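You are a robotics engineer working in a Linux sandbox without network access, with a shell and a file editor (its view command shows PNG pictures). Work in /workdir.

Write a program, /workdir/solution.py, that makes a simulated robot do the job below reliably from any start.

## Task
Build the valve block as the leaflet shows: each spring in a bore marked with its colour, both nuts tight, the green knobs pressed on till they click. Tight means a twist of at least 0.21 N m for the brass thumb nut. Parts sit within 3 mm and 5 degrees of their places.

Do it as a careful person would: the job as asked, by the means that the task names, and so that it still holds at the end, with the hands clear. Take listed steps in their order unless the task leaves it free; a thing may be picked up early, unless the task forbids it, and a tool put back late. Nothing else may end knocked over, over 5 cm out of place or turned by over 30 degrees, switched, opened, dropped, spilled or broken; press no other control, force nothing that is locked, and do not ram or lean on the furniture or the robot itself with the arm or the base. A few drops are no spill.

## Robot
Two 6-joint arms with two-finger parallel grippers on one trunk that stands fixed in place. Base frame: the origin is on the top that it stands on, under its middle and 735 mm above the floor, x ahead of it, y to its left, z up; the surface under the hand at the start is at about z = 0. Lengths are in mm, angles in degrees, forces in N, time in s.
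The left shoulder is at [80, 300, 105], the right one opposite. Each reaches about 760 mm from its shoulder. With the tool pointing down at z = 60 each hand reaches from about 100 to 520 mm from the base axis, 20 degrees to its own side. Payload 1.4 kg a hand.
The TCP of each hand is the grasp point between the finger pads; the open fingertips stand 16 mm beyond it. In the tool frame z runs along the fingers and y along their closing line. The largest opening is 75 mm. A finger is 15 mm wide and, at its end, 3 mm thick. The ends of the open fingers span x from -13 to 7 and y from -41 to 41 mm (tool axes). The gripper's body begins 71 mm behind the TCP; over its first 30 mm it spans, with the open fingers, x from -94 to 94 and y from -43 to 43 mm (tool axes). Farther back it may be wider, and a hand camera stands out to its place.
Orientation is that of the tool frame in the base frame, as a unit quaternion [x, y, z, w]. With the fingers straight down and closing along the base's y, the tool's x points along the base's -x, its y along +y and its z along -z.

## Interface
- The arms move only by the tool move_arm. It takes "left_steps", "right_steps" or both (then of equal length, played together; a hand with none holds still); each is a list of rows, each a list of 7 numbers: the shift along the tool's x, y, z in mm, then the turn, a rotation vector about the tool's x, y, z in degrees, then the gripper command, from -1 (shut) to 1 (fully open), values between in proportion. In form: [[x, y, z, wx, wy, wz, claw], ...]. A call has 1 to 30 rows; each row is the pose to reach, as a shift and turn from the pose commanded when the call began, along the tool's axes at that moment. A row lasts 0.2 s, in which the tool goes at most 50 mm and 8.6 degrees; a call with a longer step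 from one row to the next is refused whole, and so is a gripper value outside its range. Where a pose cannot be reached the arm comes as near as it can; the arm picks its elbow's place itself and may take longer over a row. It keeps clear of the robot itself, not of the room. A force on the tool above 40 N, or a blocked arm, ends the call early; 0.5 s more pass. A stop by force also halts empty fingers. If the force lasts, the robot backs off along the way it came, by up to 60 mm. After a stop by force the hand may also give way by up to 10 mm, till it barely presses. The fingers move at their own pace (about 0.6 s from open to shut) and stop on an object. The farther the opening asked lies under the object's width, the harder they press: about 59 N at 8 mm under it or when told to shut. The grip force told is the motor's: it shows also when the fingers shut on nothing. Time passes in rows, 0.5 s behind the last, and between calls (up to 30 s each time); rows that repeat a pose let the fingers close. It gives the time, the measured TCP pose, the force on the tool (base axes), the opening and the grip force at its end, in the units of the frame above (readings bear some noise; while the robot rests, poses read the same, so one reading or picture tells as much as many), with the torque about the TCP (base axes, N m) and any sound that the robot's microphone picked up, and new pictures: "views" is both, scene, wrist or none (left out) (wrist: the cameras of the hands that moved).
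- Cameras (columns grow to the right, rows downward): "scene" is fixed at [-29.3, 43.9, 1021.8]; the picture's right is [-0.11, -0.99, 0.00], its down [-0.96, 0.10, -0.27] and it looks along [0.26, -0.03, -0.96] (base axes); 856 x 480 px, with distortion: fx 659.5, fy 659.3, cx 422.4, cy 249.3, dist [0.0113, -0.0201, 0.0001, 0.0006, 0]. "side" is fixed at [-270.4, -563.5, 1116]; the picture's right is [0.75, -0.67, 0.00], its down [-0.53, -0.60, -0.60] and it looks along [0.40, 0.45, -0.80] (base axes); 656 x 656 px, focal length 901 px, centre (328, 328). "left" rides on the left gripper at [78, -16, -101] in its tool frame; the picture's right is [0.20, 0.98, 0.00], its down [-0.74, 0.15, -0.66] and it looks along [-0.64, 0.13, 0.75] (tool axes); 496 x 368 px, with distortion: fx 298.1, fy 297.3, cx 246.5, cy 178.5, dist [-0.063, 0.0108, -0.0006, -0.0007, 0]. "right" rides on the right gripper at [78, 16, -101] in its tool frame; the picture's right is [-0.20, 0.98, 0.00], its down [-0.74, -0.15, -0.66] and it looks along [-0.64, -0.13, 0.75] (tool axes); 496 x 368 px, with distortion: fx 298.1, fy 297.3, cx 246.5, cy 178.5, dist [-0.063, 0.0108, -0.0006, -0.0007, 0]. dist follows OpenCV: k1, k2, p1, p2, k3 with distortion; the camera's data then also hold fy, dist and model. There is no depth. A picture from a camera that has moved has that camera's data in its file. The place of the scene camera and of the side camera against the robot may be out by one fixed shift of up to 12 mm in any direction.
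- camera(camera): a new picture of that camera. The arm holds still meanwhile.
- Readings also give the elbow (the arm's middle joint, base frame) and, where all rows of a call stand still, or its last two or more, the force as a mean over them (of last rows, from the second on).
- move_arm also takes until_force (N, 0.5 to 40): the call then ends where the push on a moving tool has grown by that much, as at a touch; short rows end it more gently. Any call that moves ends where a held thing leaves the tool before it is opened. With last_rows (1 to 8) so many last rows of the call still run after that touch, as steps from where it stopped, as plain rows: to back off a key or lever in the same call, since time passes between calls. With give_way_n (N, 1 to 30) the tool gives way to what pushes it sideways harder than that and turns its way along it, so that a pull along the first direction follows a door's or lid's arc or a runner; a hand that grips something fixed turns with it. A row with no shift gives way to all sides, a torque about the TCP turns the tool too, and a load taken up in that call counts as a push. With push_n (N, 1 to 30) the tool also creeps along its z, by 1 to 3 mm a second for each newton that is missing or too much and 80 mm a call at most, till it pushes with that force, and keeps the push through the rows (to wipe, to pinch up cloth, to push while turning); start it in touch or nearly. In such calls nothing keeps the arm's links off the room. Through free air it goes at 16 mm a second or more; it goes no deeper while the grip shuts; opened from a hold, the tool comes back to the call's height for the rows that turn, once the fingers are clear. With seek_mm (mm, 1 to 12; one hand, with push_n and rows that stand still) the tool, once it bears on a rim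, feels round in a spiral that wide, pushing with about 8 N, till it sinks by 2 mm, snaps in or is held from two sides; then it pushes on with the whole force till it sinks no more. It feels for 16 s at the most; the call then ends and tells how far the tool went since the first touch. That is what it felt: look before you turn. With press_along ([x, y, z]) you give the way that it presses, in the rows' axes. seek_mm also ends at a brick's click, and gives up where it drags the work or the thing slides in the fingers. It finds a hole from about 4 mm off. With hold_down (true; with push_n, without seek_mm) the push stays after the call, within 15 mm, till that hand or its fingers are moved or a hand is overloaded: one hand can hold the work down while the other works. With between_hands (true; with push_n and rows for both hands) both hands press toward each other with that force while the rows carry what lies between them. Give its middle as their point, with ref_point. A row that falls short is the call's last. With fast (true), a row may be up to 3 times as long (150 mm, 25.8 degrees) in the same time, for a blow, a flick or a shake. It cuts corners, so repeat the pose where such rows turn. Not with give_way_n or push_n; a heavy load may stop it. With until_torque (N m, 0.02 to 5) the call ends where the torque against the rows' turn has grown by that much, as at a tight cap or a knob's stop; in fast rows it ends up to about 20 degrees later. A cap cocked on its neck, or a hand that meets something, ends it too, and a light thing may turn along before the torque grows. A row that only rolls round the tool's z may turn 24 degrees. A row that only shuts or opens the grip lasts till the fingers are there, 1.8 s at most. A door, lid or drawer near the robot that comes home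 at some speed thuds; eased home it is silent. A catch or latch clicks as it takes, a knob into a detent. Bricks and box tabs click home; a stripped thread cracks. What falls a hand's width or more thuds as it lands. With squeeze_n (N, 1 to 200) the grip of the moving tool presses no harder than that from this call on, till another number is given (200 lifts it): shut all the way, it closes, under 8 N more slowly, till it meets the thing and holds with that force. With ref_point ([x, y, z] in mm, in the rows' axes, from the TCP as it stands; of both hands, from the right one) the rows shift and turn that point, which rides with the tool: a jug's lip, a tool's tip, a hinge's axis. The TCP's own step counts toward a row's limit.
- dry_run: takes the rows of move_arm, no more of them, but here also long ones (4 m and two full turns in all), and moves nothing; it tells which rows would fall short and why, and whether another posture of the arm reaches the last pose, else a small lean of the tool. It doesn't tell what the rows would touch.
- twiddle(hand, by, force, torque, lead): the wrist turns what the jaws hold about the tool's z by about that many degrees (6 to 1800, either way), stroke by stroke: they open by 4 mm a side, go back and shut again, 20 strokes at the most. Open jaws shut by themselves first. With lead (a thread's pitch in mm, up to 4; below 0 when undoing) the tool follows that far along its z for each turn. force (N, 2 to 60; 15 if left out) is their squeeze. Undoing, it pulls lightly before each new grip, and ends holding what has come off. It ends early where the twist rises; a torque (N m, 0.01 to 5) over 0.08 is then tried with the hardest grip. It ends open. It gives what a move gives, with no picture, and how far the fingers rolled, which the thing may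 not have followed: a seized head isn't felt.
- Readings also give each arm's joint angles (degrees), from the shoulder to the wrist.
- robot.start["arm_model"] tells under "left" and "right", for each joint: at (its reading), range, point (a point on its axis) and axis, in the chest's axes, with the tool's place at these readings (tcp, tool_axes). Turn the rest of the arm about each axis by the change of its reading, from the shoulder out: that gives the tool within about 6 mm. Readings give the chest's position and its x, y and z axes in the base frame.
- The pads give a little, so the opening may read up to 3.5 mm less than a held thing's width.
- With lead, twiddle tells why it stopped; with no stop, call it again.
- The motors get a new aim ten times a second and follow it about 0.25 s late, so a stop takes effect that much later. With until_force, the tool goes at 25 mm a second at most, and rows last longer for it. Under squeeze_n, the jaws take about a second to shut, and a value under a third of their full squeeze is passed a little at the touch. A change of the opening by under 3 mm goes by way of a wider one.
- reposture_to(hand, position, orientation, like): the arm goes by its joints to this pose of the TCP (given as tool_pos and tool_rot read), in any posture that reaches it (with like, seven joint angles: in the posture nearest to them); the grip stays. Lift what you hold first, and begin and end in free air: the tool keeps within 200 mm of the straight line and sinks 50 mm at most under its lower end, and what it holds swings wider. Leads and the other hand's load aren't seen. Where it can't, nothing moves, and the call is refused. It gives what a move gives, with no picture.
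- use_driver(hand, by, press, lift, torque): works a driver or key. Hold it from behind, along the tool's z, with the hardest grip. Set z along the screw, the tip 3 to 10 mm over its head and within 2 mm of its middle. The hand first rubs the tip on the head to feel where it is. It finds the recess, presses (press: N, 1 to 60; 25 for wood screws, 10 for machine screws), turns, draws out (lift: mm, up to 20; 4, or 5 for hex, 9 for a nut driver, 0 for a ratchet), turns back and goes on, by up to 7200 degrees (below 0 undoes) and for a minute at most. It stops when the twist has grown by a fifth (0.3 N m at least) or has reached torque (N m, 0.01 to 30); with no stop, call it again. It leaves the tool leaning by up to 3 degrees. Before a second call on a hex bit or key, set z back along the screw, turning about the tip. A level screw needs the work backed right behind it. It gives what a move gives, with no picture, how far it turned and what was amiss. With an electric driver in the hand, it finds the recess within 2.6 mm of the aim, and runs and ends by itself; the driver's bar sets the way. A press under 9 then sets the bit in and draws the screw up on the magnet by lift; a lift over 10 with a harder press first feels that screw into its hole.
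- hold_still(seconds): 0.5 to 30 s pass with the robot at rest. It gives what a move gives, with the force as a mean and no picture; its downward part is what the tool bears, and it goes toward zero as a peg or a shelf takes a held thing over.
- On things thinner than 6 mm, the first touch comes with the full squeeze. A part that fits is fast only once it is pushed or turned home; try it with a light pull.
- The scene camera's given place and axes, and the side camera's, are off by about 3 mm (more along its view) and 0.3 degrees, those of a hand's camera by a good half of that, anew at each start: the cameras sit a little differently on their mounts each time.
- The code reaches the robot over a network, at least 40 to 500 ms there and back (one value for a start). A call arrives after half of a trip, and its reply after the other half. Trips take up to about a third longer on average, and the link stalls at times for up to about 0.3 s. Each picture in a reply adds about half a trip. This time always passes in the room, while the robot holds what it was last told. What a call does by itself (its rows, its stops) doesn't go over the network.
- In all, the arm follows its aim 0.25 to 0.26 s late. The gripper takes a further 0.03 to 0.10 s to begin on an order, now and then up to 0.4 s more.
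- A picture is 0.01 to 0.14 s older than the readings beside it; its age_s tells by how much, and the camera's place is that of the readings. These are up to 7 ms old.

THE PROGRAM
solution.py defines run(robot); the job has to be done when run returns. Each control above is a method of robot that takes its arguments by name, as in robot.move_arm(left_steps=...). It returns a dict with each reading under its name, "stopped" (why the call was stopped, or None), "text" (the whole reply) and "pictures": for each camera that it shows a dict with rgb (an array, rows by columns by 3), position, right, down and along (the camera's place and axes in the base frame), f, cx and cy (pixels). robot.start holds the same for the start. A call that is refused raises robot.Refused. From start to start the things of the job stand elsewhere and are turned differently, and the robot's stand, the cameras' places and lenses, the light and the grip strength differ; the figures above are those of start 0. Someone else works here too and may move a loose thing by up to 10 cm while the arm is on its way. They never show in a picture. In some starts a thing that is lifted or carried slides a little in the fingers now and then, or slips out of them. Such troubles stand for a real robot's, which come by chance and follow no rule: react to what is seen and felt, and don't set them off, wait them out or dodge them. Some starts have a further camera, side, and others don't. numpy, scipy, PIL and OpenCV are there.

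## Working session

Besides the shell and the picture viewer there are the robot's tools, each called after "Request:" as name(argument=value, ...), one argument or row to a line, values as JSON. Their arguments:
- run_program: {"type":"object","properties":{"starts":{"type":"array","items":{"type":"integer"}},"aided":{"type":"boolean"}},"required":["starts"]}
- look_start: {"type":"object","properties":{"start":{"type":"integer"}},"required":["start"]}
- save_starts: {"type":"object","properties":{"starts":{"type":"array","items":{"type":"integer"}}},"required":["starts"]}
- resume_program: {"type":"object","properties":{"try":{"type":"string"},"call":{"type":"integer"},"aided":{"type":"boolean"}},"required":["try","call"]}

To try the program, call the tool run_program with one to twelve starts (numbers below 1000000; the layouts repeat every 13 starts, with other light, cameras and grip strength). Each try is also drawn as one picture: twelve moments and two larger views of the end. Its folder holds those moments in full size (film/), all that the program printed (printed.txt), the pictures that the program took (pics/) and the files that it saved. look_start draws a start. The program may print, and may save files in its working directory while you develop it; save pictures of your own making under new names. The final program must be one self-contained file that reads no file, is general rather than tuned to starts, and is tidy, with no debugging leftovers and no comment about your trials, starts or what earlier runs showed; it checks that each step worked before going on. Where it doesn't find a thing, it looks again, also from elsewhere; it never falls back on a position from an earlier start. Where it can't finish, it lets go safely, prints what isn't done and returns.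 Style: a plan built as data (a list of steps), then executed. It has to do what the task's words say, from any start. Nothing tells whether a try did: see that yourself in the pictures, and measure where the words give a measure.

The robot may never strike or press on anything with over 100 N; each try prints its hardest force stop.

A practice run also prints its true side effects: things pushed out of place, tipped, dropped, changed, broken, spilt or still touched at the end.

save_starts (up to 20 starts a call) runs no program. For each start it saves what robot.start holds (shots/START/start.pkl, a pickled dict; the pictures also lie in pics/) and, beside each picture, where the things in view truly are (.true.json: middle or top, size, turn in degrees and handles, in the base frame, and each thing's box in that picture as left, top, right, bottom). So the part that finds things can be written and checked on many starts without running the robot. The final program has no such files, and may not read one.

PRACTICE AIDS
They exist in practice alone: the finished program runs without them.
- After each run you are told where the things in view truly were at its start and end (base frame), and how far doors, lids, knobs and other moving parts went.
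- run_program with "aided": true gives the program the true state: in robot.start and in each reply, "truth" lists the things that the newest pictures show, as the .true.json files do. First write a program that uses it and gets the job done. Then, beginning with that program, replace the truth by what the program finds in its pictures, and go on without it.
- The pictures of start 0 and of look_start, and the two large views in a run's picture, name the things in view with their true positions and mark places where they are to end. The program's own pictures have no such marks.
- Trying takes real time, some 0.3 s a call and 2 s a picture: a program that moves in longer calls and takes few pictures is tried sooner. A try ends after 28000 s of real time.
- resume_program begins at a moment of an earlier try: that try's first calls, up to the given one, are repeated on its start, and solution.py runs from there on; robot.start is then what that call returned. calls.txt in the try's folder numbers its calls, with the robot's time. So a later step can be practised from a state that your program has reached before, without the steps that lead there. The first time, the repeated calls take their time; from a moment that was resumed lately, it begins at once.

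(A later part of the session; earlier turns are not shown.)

```bash
cd /workdir && ls -la . src exp && wc -l src/*.py exp/*.py && cat build.py
```

```text
.:
total 147580
drwxr-xr-x 11 agent agent      4096 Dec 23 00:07 .
drwxr-xr-x 22 root  root       4096 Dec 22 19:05 ..
-rw-r--r--  1 agent agent       333 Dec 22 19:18 build.py
-rw-r--r--  1 agent agent 150855803 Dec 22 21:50 close.pkl
-rw-r--r--  1 agent agent      5604 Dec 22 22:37 dv.py
drwxr-xr-x  2 agent agent      4096 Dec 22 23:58 exp
-rw-r--r--  1 agent agent     72568 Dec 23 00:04 lib.py
-rw-r--r--  1 agent agent       910 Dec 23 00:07 o0.txt
-rw-r--r--  1 agent agent       910 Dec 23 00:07 o1.txt
drwxr-xr-x  3 agent agent      4096 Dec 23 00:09 old
drwxr-xr-x  2 agent agent      4096 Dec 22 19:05 pics
-rw-r--r--  1 agent agent       326 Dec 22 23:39 pv.py
drwxr-xr-x 41 agent agent      4096 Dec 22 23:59 runs
drwxr-xr-x 23 agent agent      4096 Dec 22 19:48 shots
-rw-r--r--  1 agent agent     72566 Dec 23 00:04 solution.py
drwxr-xr-x  2 agent agent      4096 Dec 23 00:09 src
drwxr-xr-x  3 agent agent      4096 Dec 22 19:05 start0
drwxr-xr-x  2 agent agent      4096 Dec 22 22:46 sv
-rw-r--r--  1 agent agent       562 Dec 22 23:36 t1.py
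-rw-r--r--  1 agent agent       326 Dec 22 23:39 t2.py
-rw-r--r--  1 agent agent       766 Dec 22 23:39 t3.py
-rw-r--r--  1 agent agent       879 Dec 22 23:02 t33.py
-rw-r--r--  1 agent agent       523 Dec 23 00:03 t4.py
-rw-r--r--  1 agent agent       808 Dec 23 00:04 t5.py
-rw-r--r--  1 agent agent      1502 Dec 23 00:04 t6.py
-rw-r--r--  1 agent agent       476 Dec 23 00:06 t7.py
-rw-r--r--  1 agent agent      2124 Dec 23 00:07 t8.py
drwxr-xr-x  2 agent agent      4096 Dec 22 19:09 v

exp:
total 52
drwxr-xr-x  2 agent agent 4096 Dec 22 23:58 .
drwxr-xr-x 11 agent agent 4096 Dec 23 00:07 ..
-rw-r--r--  1 agent agent 2423 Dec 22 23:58 common.py
-rw-r--r--  1 agent agent 2716 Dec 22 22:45 dev.py
-rw-r--r--  1 agent agent 1675 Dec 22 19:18 e1.py
-rw-r--r--  1 agent agent 3069 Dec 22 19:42 e2.py
-rw-r--r--  1 agent agent  716 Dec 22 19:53 e3.py
-rw-r--r--  1 agent agent 1634 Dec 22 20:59 e4.py
-rw-r--r--  1 agent agent  379 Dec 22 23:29 e5.py
-rw-r--r--  1 agent agent 1128 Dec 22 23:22 e6.py
-rw-r--r--  1 agent agent 1738 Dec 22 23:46 e7.py
-rw-r--r--  1 agent agent 1758 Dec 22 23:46 e8.py
-rw-r--r--  1 agent agent 1101 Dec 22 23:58 e9.py

src:
total 112
drwxr-xr-x  2 agent agent  4096 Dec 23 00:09 .
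drwxr-xr-x 11 agent agent  4096 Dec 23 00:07 ..
-rw-r--r--  1 agent agent  4913 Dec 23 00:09 a_geom.py
-rw-r--r--  1 agent agent 13400 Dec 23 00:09 b_view.py
-rw-r--r--  1 agent agent  4827 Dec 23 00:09 c_space.py
-rw-r--r--  1 agent agent 10241 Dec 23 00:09 d_arm.py
-rw-r--r--  1 agent agent  3091 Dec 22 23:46 e_block.py
-rw-r--r--  1 agent agent  3781 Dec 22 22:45 f_calibrate.py
-rw-r--r--  1 agent agent  7033 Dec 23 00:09 g_search.py
-rw-r--r--  1 agent agent  6923 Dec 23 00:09 h_parts.py
-rw-r--r--  1 agent agent  9324 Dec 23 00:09 i_bench.py
-rw-r--r--  1 agent agent  8246 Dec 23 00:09 j_survey.py
-rw-r--r--  1 agent agent 10814 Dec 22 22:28 k_handle.py
   170 src/a_geom.py
   273 src/b_view.py
    98 src/c_space.py
   210 src/d_arm.py
    62 src/e_block.py
    69 src/f_calibrate.py
   139 src/g_search.py
   152 src/h_parts.py
   163 src/i_bench.py
   170 src/j_survey.py
   198 src/k_handle.py
    34 exp/common.py
    52 exp/dev.py
    39 exp/e1.py
    58 exp/e2.py
    17 exp/e3.py
    33 exp/e4.py
     6 exp/e5.py
    18 exp/e6.py
    24 exp/e7.py
    26 exp/e8.py
    18 exp/e9.py
  2029 total
import sys,glob
# usage: build.py main.py [last-letter]  -> solution.py
mods=sorted(glob.glob('src/*.py'))
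main=sys.argv[1:]
txt=''.join(open(m).read().rstrip('\n')+'\n\n\n' for m in mods+main)
open('solution.py','w').write(txt.rstrip('\n')+'\n')
open('lib.py','w').write(''.join(open(m).read().rstrip('\n')+'\n\n\n' for m in mods))
```

```bash
cd /workdir && cat src/a_*.py src/b_*.py src/c_*.py
```

```text
import collections
import copy
import itertools
import math

import cv2
import numpy as np
from scipy import ndimage
from scipy.spatial.transform import Rotation

HANDS = ("left", "right")
UP = np.array([0.0, 0.0, 1.0])
DOWN = np.diag([-1.0, 1.0, -1.0])


# ---------------------------------------------------------------- geometry

def rot(vec):
    return cv2.Rodrigues(np.asarray(vec, float))[0]


def rot_vec(R):
    return Rotation.from_matrix(R).as_rotvec()


def rot_x(a):
    c, s = math.cos(a), math.sin(a)
    return np.array([[1, 0, 0], [0, c, -s], [0, s, c]])


def rot_y(a):
    c, s = math.cos(a), math.sin(a)
    return np.array([[c, 0, s], [0, 1, 0], [-s, 0, c]])


def rot_z(a):
    c, s = math.cos(a), math.sin(a)
    return np.array([[c, -s, 0], [s, c, 0], [0, 0, 1]])


def frame(R=np.eye(3), p=(0, 0, 0)):
    F = np.eye(4)
    F[:3, :3], F[:3, 3] = R, p
    return F


def shift(x=0.0, y=0.0, z=0.0):
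    return frame(p=(x, y, z))


def inv(F):
    return frame(F[:3, :3].T, -F[:3, :3].T @ F[:3, 3])


def apply(F, points):
    return np.asarray(points, float) @ F[:3, :3].T + F[:3, 3]


def unit(v):
    return v / np.maximum(np.linalg.norm(v, axis=-1, keepdims=True), 1e-12)


def norm(v):
    return float(np.linalg.norm(v))


def wrap(a):
    return (a + math.pi) % (2 * math.pi) - math.pi


def nudge(F, x):
    """F moved by x[:3] and turned by x[3:] about its own origin, both in the outer axes."""
    return frame(rot(x[3:6]) @ F[:3, :3], F[:3, 3] + x[:3])


def gap(A, B):
    """The nudge that takes A to B."""
    return np.r_[B[:3, 3] - A[:3, 3], rot_vec(B[:3, :3] @ A[:3, :3].T)]


def yaw_of(F):
    return math.atan2(F[1, 0], F[0, 0])


def tilt_of(F):
    return math.acos(min(1.0, abs(F[2, 2])))


def tool_down(p, yaw, pitch=0.0):
    """The tool at p, its camera looking toward yaw, its fingers leaning that way by pitch."""
    return frame(rot_z(yaw) @ rot_y(-pitch) @ DOWN, p)


# ---------------------------------------------------------------- kinematics

SIDE = {"left": 1.0, "right": -1.0}
UPPER_ARM, FOREARM, WRIST_DROP = 264.0, (245.0, 60.0), 74.0
WRIST_IN_TOOL = np.array([-44.0, 0.0, -166.25])
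JOINT_LOW = np.radians([-148, -88, -88, -88, -88, -118])
JOINT_HIGH = np.radians([148, 118, 85, 88, 88, 118])
JOINT_YIELD = np.radians([0, 0.43, 0.1, 1.5, 1.5, 0]) / 300


def arm_base(hand):
    return np.array([60.0, 300.0 * SIDE[hand], 105.0])


def read_joints(hand, angles):
    a, s = angles, SIDE[hand]
    return np.radians([-s * a[0], a[1], a[3] - 90, a[4] - 90, s * (a[5] - 90), s * a[6]]) + [0, 0, 0, math.pi / 2, 0, 0]


def chain(hand, q):
    """The tool's pose, and a point on each joint's axis with that axis."""
    R0 = rot_z(q[0])
    R1, R2, R3 = R0 @ rot_y(q[1]), R0 @ rot_y(q[1] + q[2]), R0 @ rot_y(q[1] + q[2] + q[3] - math.pi / 2)
    R4 = R3 @ rot_x(q[4])
    R5 = R4 @ rot_z(q[5]) @ DOWN
    p0 = arm_base(hand)
    p1 = p0 + 20.0 * R0[:, 0]
    p2 = p1 + UPPER_ARM * R1[:, 2]
    p3 = p2 + FOREARM[0] * R2[:, 0] + FOREARM[1] * R2[:, 2]
    p4 = p3 - WRIST_DROP * R3[:, 2]
    side = R0[:, 1]
    return (frame(R5, p4 - R5 @ WRIST_IN_TOOL), np.array([p0, p1, p2, p3, p4, p4]),
            np.array([UP, side, side, side, R3[:, 0], R4[:, 2]]))


def forward(hand, q):
    return chain(hand, q)[0]


def jacobian(hand, q):
    F, points, axes = chain(hand, q)
    return np.hstack([np.cross(axes, F[:3, 3] - points), axes]).T


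def inverse(hand, F):
    """Joint angles for a tool pose, elbow up, or None where the arm is too short."""
    w = apply(F, WRIST_IN_TOOL) - arm_base(hand)
    q0 = math.atan2(w[1], w[0])
    M = rot_z(-q0) @ F[:3, :3] @ DOWN
    q4 = math.asin(max(-1.0, min(1.0, -M[1, 2])))
    pitch, q5 = math.atan2(M[0, 2], M[2, 2]), math.atan2(M[1, 0], M[1, 1])
    r = math.hypot(w[0], w[1]) - 20.0 + WRIST_DROP * math.sin(pitch)
    z = w[2] + WRIST_DROP * math.cos(pitch)
    fore, d = math.hypot(*FOREARM), math.hypot(r, z)
    c = (d * d - UPPER_ARM ** 2 - fore ** 2) / (2 * UPPER_ARM * fore)
    if abs(c) > 0.995:
        return None
    bend = math.acos(c)
    q1 = math.atan2(r, z) - math.atan2(fore * math.sin(bend), UPPER_ARM + fore * c)
    q2 = bend - math.atan2(*FOREARM)
    return np.array([q0, q1, q2, pitch - q1 - q2 + math.pi / 2, q4, q5])


def flex(q):
    """How far the joints yield to the arm's own weight, unseen by the motors."""
    hand = -157 * math.sin(q[1] + q[2] + q[3] - math.pi / 2) - 22 * math.cos(q[5])
    fore = hand + FOREARM[0] * math.cos(q[1] + q[2]) + FOREARM[1] * math.sin(q[1] + q[2])
    sideways = -83 * math.sin(q[4]) + 22 * math.sin(q[5])
    return JOINT_YIELD * (0, fore + UPPER_ARM * math.sin(q[1]), fore, hand, sideways, 0)


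def joint_margin(q):
    return -1.0 if q is None else float(min((q - JOINT_LOW).min(), (JOINT_HIGH - q).min()))


def read_pose(reply, hand):
    return frame(Rotation.from_quat(reply[hand + "_tool_rot"]).as_matrix(), reply[hand + "_tool_pos"])
# ---------------------------------------------------------------- pictures

class View:
    """A picture with its lens; pose is the camera's place in the base frame."""

    def __init__(self, picture, pose=None):
        self.rgb = np.asarray(picture["rgb"], np.float32)
        self.f = np.array([picture["f"], picture.get("fy", picture["f"])], float)
        self.c = np.array([picture["cx"], picture["cy"]], float)
        self.dist = np.array(picture.get("dist", np.zeros(5)), float)
        self.size = np.array(self.rgb.shape[1::-1])
        self.free = np.ones(self.rgb.shape[:2], np.float32)
        if pose is None:
            axes = np.array([picture["right"], picture["down"], picture["along"]], float).T
            pose = frame(Rotation.from_matrix(axes).as_matrix(), picture["position"])
        self.pose = pose
        self.cache = {}

    def pixels(self, P):
        """Pixels of points given in the camera's own frame."""
        z = np.maximum(P[..., 2], 1.0)
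        x, y = np.clip(P[..., 0] / z, -1.6, 1.6), np.clip(P[..., 1] / z, -1.6, 1.6)
        k1, k2, p1, p2, k3 = self.dist
        r2 = x * x + y * y
        g = 1 + r2 * (k1 + r2 * (k2 + r2 * k3))
        u = x * g + 2 * p1 * x * y + p2 * (r2 + 2 * x * x)
        v = y * g + p1 * (r2 + 2 * y * y) + 2 * p2 * x * y
        return np.stack([u, v], -1) * self.f + self.c

    def project(self, P):
        return self.pixels(apply(inv(self.pose), P))

    def own_rays(self, uv):
        K = np.array([[self.f[0], 0, self.c[0]], [0, self.f[1], self.c[1]], [0, 0, 1]])
        xy = cv2.undistortPoints(np.asarray(uv, float).reshape(-1, 1, 2), K, self.dist)[:, 0]
        return unit(np.c_[xy, np.ones(len(xy))]).reshape(np.shape(uv)[:-1] + (3,))

    def rays(self, uv):
        return self.own_rays(uv) @ self.pose[:3, :3].T

    def on_plane(self, uv, z):
        d, o = self.rays(uv), self.pose[:3, 3]
        return o + d * ((z - o[2]) / np.minimum(d[..., 2:], -1e-3))

    def sees(self, uv):
        return sample(self.free, uv, 0.0) > 0.99

    def hide(self, points):
        """Takes what lies behind these points for unseen."""
        P = apply(inv(self.pose), points)
        hull = cv2.convexHull(np.round(self.pixels(P[P[:, 2] > 15])).astype(np.int32))
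        cv2.fillConvexPoly(self.free, hull, 0.0)
        cv2.polylines(self.free, [hull], True, 0.0, 7)

    def masked(self, free):
        view = copy.copy(self)
        view.free = free
        return view

    def balance(self, gain):
        """Evens out the colour cast by the grey gripper and the exposure by the bench's wood; where little wood
        shows, gain is kept. Gives the gain."""
        w, h = self.size
        grey = self.rgb[int(0.82 * h):, int(0.32 * w):int(0.68 * w)].reshape(-1, 3)
        grey = grey[grey[:, 1] >= np.median(grey[:, 1])].mean(0) + 0.1
        self.rgb = self.rgb * (grey[1] / grey).astype(np.float32)
        seen = self.rgb[::3, ::3][self.free[::3, ::3] > 0] + 1
        wood = (np.abs(seen / seen[:, 1:2] - WOOD / WOOD[1]) < 0.06).all(1) & (seen[:, 1] > 60)
        if wood.mean() > 0.15:
            gain = float(WOOD[1] / np.median(seen[wood, 1]))
        self.rgb = self.rgb * gain
        return gain

    def channel(self, name):
        if name not in self.cache:
            self.cache[name] = CHANNELS[name](self).astype(np.float32)
        return self.cache[name]


def sample(image, uv, outside=None):
    uv = np.asarray(uv, np.float32)
    flat = uv.reshape(-1, 2)
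    if not len(flat):
        return np.zeros(uv.shape[:-1] + image.shape[2:], np.float32)
    pad = -len(flat) % 512
    grid = np.vstack([flat, np.zeros((pad, 2), np.float32)]).reshape(-1, 512, 2)
    border = cv2.BORDER_REPLICATE if outside is None else cv2.BORDER_CONSTANT
    out = cv2.remap(image, grid, None, cv2.INTER_LINEAR, borderMode=border, borderValue=outside or 0.0)
    return out.reshape((-1,) + image.shape[2:])[:len(flat)].reshape(uv.shape[:-1] + image.shape[2:])


def _mix(view, weights):
    return view.rgb @ np.array(weights, np.float32)


def _share(view, weights):
    return _mix(view, weights) / (view.rgb.sum(2) + 20.0)


def _tinted(view, red, blue, green):
    """1 where the ratios of red and of blue to green, and green itself, lie within these bounds."""
    r, g, b = cv2.split(cv2.GaussianBlur(view.rgb, (0, 0), 1.0))
    return (r > red[0] * g) & (r < red[1] * g) & (b > blue[0] * g) & (b < blue[1] * g) & (g > green[0]) & (g < green[1])


WOOD = np.array([161.5, 140.0, 106.0])
CHANNELS = {
    "light": lambda v: _mix(v, (0.33, 0.34, 0.33)),
    "red": lambda v: _mix(v, (1, -0.6, -0.4)),
    "green": lambda v: _mix(v, (-1, 1, 0)),
    "blue": lambda v: _mix(v, (-0.8, -0.2, 1)),
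    "brass": lambda v: _mix(v, (-0.2, 1, -1)),
    "redness": lambda v: _share(v, (1, -1.5, 0.5)),
    "greenness": lambda v: _share(v, (-1, 1, 0)),
    "blueness": lambda v: np.minimum(_share(v, (-1, 0, 1)), _share(v, (0, -1.5, 1.5))),
    "brassness": lambda v: _share(v, (-0.25, 1.25, -1)) - 2 * np.maximum(_share(v, (-1, 1, 0)), 0),
    "warmth": lambda v: 300 * _share(v, (1, 0, -1)),
    "sheen": lambda v: 60 * np.log(v.rgb[..., 2] + 10),
    "wood": lambda v: _tinted(v, (1.09, 1.22), (0.68, 0.82), (35, 235)),
    "cork": lambda v: _tinted(v, (1.27, 1.62), (0.5, 0.76), (25, 200)),
    "orange": lambda v: _tinted(v, (1.62, 2.3), (0.55, 0.82), (30, 160)),
    "steel": lambda v: _tinted(v, (0.9, 1.07), (0.88, 1.15), (85, 500)),
}


def blobs(mask, least, most=1e9):
    n, labels, stats, centres = cv2.connectedComponentsWithStats(mask.astype(np.uint8), connectivity=4)
    return [(centres[k], stats[k, 4], labels == k) for k in range(1, n) if least <= stats[k, 4] <= most]


# ---------------------------------------------------------------- fitting outlines to edges

DARK_LINE = 2


class Outline:
    """Points on a thing's edges: at, out (the way across the edge), face (normal of the face that must be
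    turned to the camera), the channel to look in, and whether it rises (1) or falls (-1) going out, does
    either (0), or has a DARK_LINE there."""

    def __init__(self, parts=()):
        self.parts = list(parts)

    def add(self, at, out, channel, sign, face=UP, weight=1.0):
        at = np.asarray(at, float).reshape(-1, 3)
        self.parts.append((at, np.broadcast_to(out, at.shape), np.broadcast_to(face, at.shape), channel, sign, weight))
        return self

    def line(self, a, b, out, n, *args, **kwargs):
        t = (np.arange(n)[:, None] + 0.5) / n
        return self.add(np.array(a) * (1 - t) + np.array(b) * t, np.array(out, float), *args, **kwargs)

    def circle(self, centre, radius, n, *args, **kwargs):
        return self.add(np.array(centre) + radius * ring(n), ring(n), *args, **kwargs)

    def cylinder(self, eye, low, high, radius, channel, sign=-1, ends=(True, True), weight=1.0):
        """The silhouette of a cylinder about the z axis, as seen from eye."""
        flat = eye * (1, 1, 0)
        toward, limit = unit(flat), radius / max(norm(flat), 1e-6)
        for s in (1, -1) if limit < 1 else ():
            out = limit * toward + s * math.sqrt(1 - limit ** 2) * np.cross(UP, toward)
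            self.line(radius * out + low * UP, radius * out + high * UP, out, int((high - low) / 2.5) + 2, channel, sign,
                      unit(flat - radius * out), weight)
        around = ring(int(3 * radius) + 6)
        for z, way, wanted in zip((low, high), (-1, 1), ends):
            facing = (eye[2] - z) * way > 0
            rim = around[(around @ toward < limit) == facing]
            if wanted and len(rim):
                self.add(radius * rim + z * UP, rim, channel, sign, UP * np.sign(eye[2] - z), weight)
        return self

    def join(self, other, F):
        """Adds another outline that stands at F."""
        self.parts += [(apply(F, at), out @ F[:3, :3].T, face @ F[:3, :3].T, *rest) for at, out, face, *rest in other.parts]
        return self

    def patch(self, centre, u, v, nu, nv, *args, **kwargs):
        c, u, v = (np.array(a, float) for a in (centre, u, v))
        for s in (1, -1):
            self.line(c + s * v - 0.88 * u, c + s * v + 0.88 * u, unit(s * v), nu, *args, **kwargs)
            self.line(c + s * u - 0.7 * v, c + s * u + 0.7 * v, unit(s * u), nv, *args, **kwargs)
        return self


def ring(n):
    a = 2 * math.pi * (np.arange(n) + 0.5) / n
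    return np.c_[np.cos(a), np.sin(a), np.zeros(n)]


def match_edges(view, outline, F, reach, least=3.0):
    """For the outline at F (camera frame): its points, and the edge found near each with normal and weight."""
    at, out, face = (np.vstack([p[k] for p in outline.parts]) for k in range(3))
    count = [len(p[0]) for p in outline.parts]
    names, sign, weight = (np.repeat([p[k] for p in outline.parts], count) for k in (3, 4, 5))
    P, R = apply(F, at), F[:3, :3]
    uv = view.pixels(P)
    along = view.pixels(P + 0.1 * np.cross(face, out) @ R.T) - uv
    normal = unit(along[:, ::-1] * (1, -1))
    normal *= np.sign(((view.pixels(P + 0.1 * out @ R.T) - uv) * normal).sum(1, keepdims=True))
    keep = ((face @ R.T * unit(P)).sum(1) < -0.12) & (P[:, 2] > 20)
    keep &= view.sees(uv + 2 * normal) & view.sees(uv - 2 * normal)
    at, uv, normal, names, sign, weight = (a[keep] for a in (at, uv, normal, names, sign, weight))
    steps = np.arange(-reach - 1.5, reach + 1.51, 0.5)
    line = uv[:, None] + steps[:, None] * normal[:, None]
    side = 0.7 * normal[:, None, ::-1] * (1, -1)
    profile = np.zeros(line.shape[:2], np.float32)
    for name in set(names):
        m = names == name
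        profile[m] = sum(sample(view.channel(name), line[m] + s * side[m]) for s in (-1, 0, 1)) / 3
    slope = (profile[:, 4:] - profile[:, :-4] + profile[:, 3:-1] - profile[:, 1:-3]) / 3
    groove = np.minimum(profile[:, 4:], profile[:, :-4]) - profile[:, 2:-2]
    groove = 2 * groove + (profile[:, 4:] + profile[:, :-4]) / 2 - profile[:, 2:-2]
    slope = np.select([sign[:, None] == 0, sign[:, None] == DARK_LINE], [np.abs(slope), groove], slope * sign[:, None])
    slope = slope * view.sees(line[:, 2:-2])
    steps = steps[2:-2]
    peak = (slope[:, 1:-1] >= slope[:, :-2]) & (slope[:, 1:-1] > slope[:, 2:])
    k = np.argmax(slope[:, 1:-1] * peak * (1 - 0.5 * (steps[1:-1] / reach) ** 2), 1) + 1
    i = np.arange(len(k))
    a, b, c = slope[i, k - 1], slope[i, k], slope[i, k + 1]
    offset = steps[k] + 0.25 * (a - c) / np.minimum(a - 2 * b + c, -1e-6)
    found = peak[i, k - 1] & (b > least)
    return at, uv + np.clip(offset, -reach, reach)[:, None] * normal, normal, weight * found * np.minimum(1.0, b / (3 * least))


class Fit:
    """A fitted pose in the base frame, the share and count of seen points that lie on edges, and what the edges tell."""

    def __init__(self, pose, share, count, info):
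        self.pose, self.share, self.count, self.info = pose, share, count, info


def fit_outline(views, outline, start, spread, reaches=(6, 4, 2.5, 2), prior=None, noise=0.8):
    """Moves the outline from start onto the edges in one or more pictures; spread is how far from the prior it may
    be (six standard deviations, or a covariance). outline may be a function of the camera's place in its frame."""
    views = views if isinstance(views, list) else [views]
    prior = start if prior is None else prior
    spread = np.asarray(spread, float)
    stiff = np.diag(spread ** -2.0) if spread.ndim == 1 else np.linalg.inv(spread)
    F = start
    for reach in reaches:
        shapes = [outline(apply(inv(F), view.pose[:3, 3])) if callable(outline) else outline for view in views]
        matches = [match_edges(view, shape, inv(view.pose) @ F, reach) for view, shape in zip(views, shapes)]
        weight = np.concatenate([m[3] for m in matches])
        if (weight > 0).sum() < 4:
            return Fit(F, 0.0, 0, np.zeros((6, 6)))
        for scale in (0.6 * reach, 0.35 * reach, 0.25 * reach):
            miss, J = (np.concatenate(a) for a in zip(*[edge_misses(view, F, *m[:3]) for view, m in zip(views, matches)]))
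            w = weight / (1 + (miss / scale) ** 2) ** 2 / noise ** 2
            info = J.T @ (J * w[:, None])
            F = nudge(F, np.linalg.solve(info + stiff, J.T @ (w * miss) - stiff @ gap(prior, F)))
    good = (weight > 0) & (np.abs(miss) < 0.8)
    return Fit(F, float(good.mean()), int(good.sum()), info)


def edge_misses(view, F, at, uv, normal):
    """How far each point lies from its edge, in pixels, and how that changes with a nudge of F."""
    to_camera, arm = inv(view.pose), at @ F[:3, :3].T
    P = apply(to_camera, arm + F[:3, 3])
    here = view.pixels(P)
    J = np.stack([((view.pixels(P + 0.01 * e) - here) * normal).sum(1) for e in to_camera[:3, :3].T], 1) / 0.01
    return ((uv - here) * normal).sum(1), np.hstack([J, np.cross(arm, J)])


def fit_points(view, points, uv, start, spread, weight=1.0):
    """The pose near start at which a thing's points fall on the pixels uv."""
    F, stiff = start, np.diag(np.asarray(spread, float) ** -2.0)
    for _ in range(3):
        arm = points @ F[:3, :3].T
        here = view.project(arm + F[:3, 3])
        J = np.stack([view.project(arm + F[:3, 3] + 0.01 * e) - here for e in np.eye(3)], 2) / 0.01
        J = np.concatenate([J, np.cross(arm[:, None], J)], 2).reshape(-1, 6)
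        F = nudge(F, np.linalg.solve(weight * J.T @ J + stiff, weight * J.T @ (uv - here).ravel() - stiff @ gap(start, F)))
    return F
# ---------------------------------------------------------------- room to move

def solid(F, hx, hy, hz, round_by=0.0):
    """A box about F with half sizes hx, hy, hz, grown in its x-y plane by round_by (so also a cylinder)."""
    return np.r_[F[:3, :3].ravel(), F[:3, 3], hx, hy, hz, round_by]


def rod(a, b, radius):
    a, b = np.asarray(a, float), np.asarray(b, float)
    return solid(frame(axes_along(b - a), (a + b) / 2), 0, 0, norm(b - a) / 2, radius)


def axes_along(z):
    z = unit(np.asarray(z, float))
    x = unit(np.cross((0.0, 1.0, 0.0) if abs(z[1]) < 0.9 else (1.0, 0.0, 0.0), z))
    return np.array([x, np.cross(z, x), z]).T


def distances(points, solids):
    """Signed distance of each point from the nearest solid."""
    if not len(solids):
        return np.full(len(points), 1e3)
    S = np.asarray(solids)
    local = np.abs((points[None] - S[:, None, 9:12]) @ S[:, :9].reshape(-1, 3, 3)) - S[:, None, 12:15]
    x, y, z = local[..., 0], local[..., 1], local[..., 2]
    flat = np.hypot(np.maximum(x, 0), np.maximum(y, 0)) + np.minimum(np.maximum(x, y), 0) - S[:, 15:]
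    return (np.hypot(np.maximum(flat, 0), np.maximum(z, 0)) + np.minimum(np.maximum(flat, z), 0)).min(0)


def near_solids(solids, centre, reach):
    S = np.asarray(solids).reshape(-1, 16)
    return S[np.linalg.norm(S[:, 9:12] - centre, axis=1) - np.linalg.norm(S[:, 12:15], axis=1) - S[:, 15] < reach]


FULL_OPENING = 75.0
# A finger's cross sections in the tool frame: z, front x, back x, thickness.
FINGER = np.array([(16, 6, -7, 3), (9, 7, -13, 4), (0, 7, -19, 5), (-11, 7, -25, 6.8), (-20, 7, -30, 10.5),
                   (-31, 7, -36, 15), (-42, 8, -44, 19.5), (-53, 8, -60, 24), (-62, 9, -94, 24)], float)
FINGER_POINTS = np.array([(x, y, z) for z, front, back, thick in FINGER for y in (0.0, thick)
                          for x in np.linspace(front, back, int((front - back) / 9) + 2)])
HAND_BODY = np.array([(x, y, -81, 10) for x in np.linspace(2, -84, 6) for y in np.linspace(-34, 34, 5)], float)
MAST = [rod((0, 0, 0), (0, 0, 100), 58), rod((0, -4, 100), (-220, -8, 700), 30)]


def hand_balls(hand, width):
    """Balls (x, y, z, radius) in the tool frame that stand for the fingers, the gripper's body and the camera."""
    one = FINGER_POINTS + (0, width / 2, 0)
    points = np.vstack([one, one * (1, -1, 1)])
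    y = -16 * SIDE[hand]
    return np.vstack([np.c_[points, np.zeros(len(points))], HAND_BODY,
                      [(86, y, -110, 19), (50, y / 2, -112, 9), (-44, 0, -110, 36), (-80, 0, -92, 20)]])


def link_balls(hand, q):
    """Balls in the base frame for the wrist and the forearm."""
    _, p, axes = chain(hand, q)
    along = [p[2] + (p[3] - p[2]) * t for t in (0.0, 0.35, 0.7, 1.0)]
    return np.c_[np.array(along + [p[4], p[4] + 68 * axes[4]]), (50, 42, 42, 45, 40, 46)]


def own_solids(hand, q):
    _, p, _ = chain(hand, q)
    return [rod(p[0] * (1, 1, 0), p[0] + (0, 0, 35), 52), rod(p[1], p[2], 38)]


def arm_solids(hand, q):
    F, p, axes = chain(hand, q)
    return [own_solids(hand, q)[0], rod(p[1], p[2] + 40 * unit(p[2] - p[1]), 75), rod(p[2], p[3], 80),
            rod(p[3], p[4] + 80 * axes[4], 75), solid(F @ shift(0, 0, -80), 120, 85, 120)]


def gripper_mask(view, mount, width, margin=4, behind=-45.0):
    """1 where the hand's camera looks past its own gripper, of whose fingers all counts from x = behind on."""
    mask = np.zeros(view.rgb.shape[:2], np.uint8)
    to_camera = inv(mount)
    pieces = [[(x, y, z) for x in (11, -60) for y in (-46, 46) for z in (-61, -100)]]
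    for s in (1, -1):
        for a, b in zip(FINGER[:-1], FINGER[1:]):
            pieces.append([(x, s * (width / 2 + y), z) for z, front, back, thick in (a, b)
                           for x in (front, max(back + 3, behind)) for y in (0, thick - 0.5)])
    for piece in pieces:
        uv = view.pixels(apply(to_camera, piece))
        cv2.fillConvexPoly(mask, cv2.convexHull(np.round(uv).astype(np.int32)), 1)
    return 1.0 - cv2.dilate(mask, cv2.getStructuringElement(cv2.MORPH_ELLIPSE, (2 * margin + 1,) * 2)).astype(np.float32)


def finger_outline(width, eye):
    """The open fingers' silhouette in the tool frame, as seen from eye."""
    outline = Outline()
    edges = (((6.5, 2.55, 14), (7, 5.7, -6), 10, 1), ((7, 6.55, -12), (7, 20.7, -46), 16, 1), ((-13, -0.15, 8), (-42, 0.15, -40), 20, -1))
    for s in (1, -1):
        for a, b, n, way in edges:
            a, b = ((np.array(p) + (0, width / 2, 0)) * (1, s, 1) for p in (a, b))
            out = unit(np.cross(b - a, eye - a))
            face = unit(np.cross(out, b - a))
            outline.line(a, b, out * np.sign(out[1] * s * way), n, "light", 1, face * np.sign(face @ (eye - a)))
        outline.add((6, s * (width / 2 + 1.2), 15.2), UP, "light", 1, np.array([1.0, 0.0, 0.0]), 5.0)
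    return outline
```

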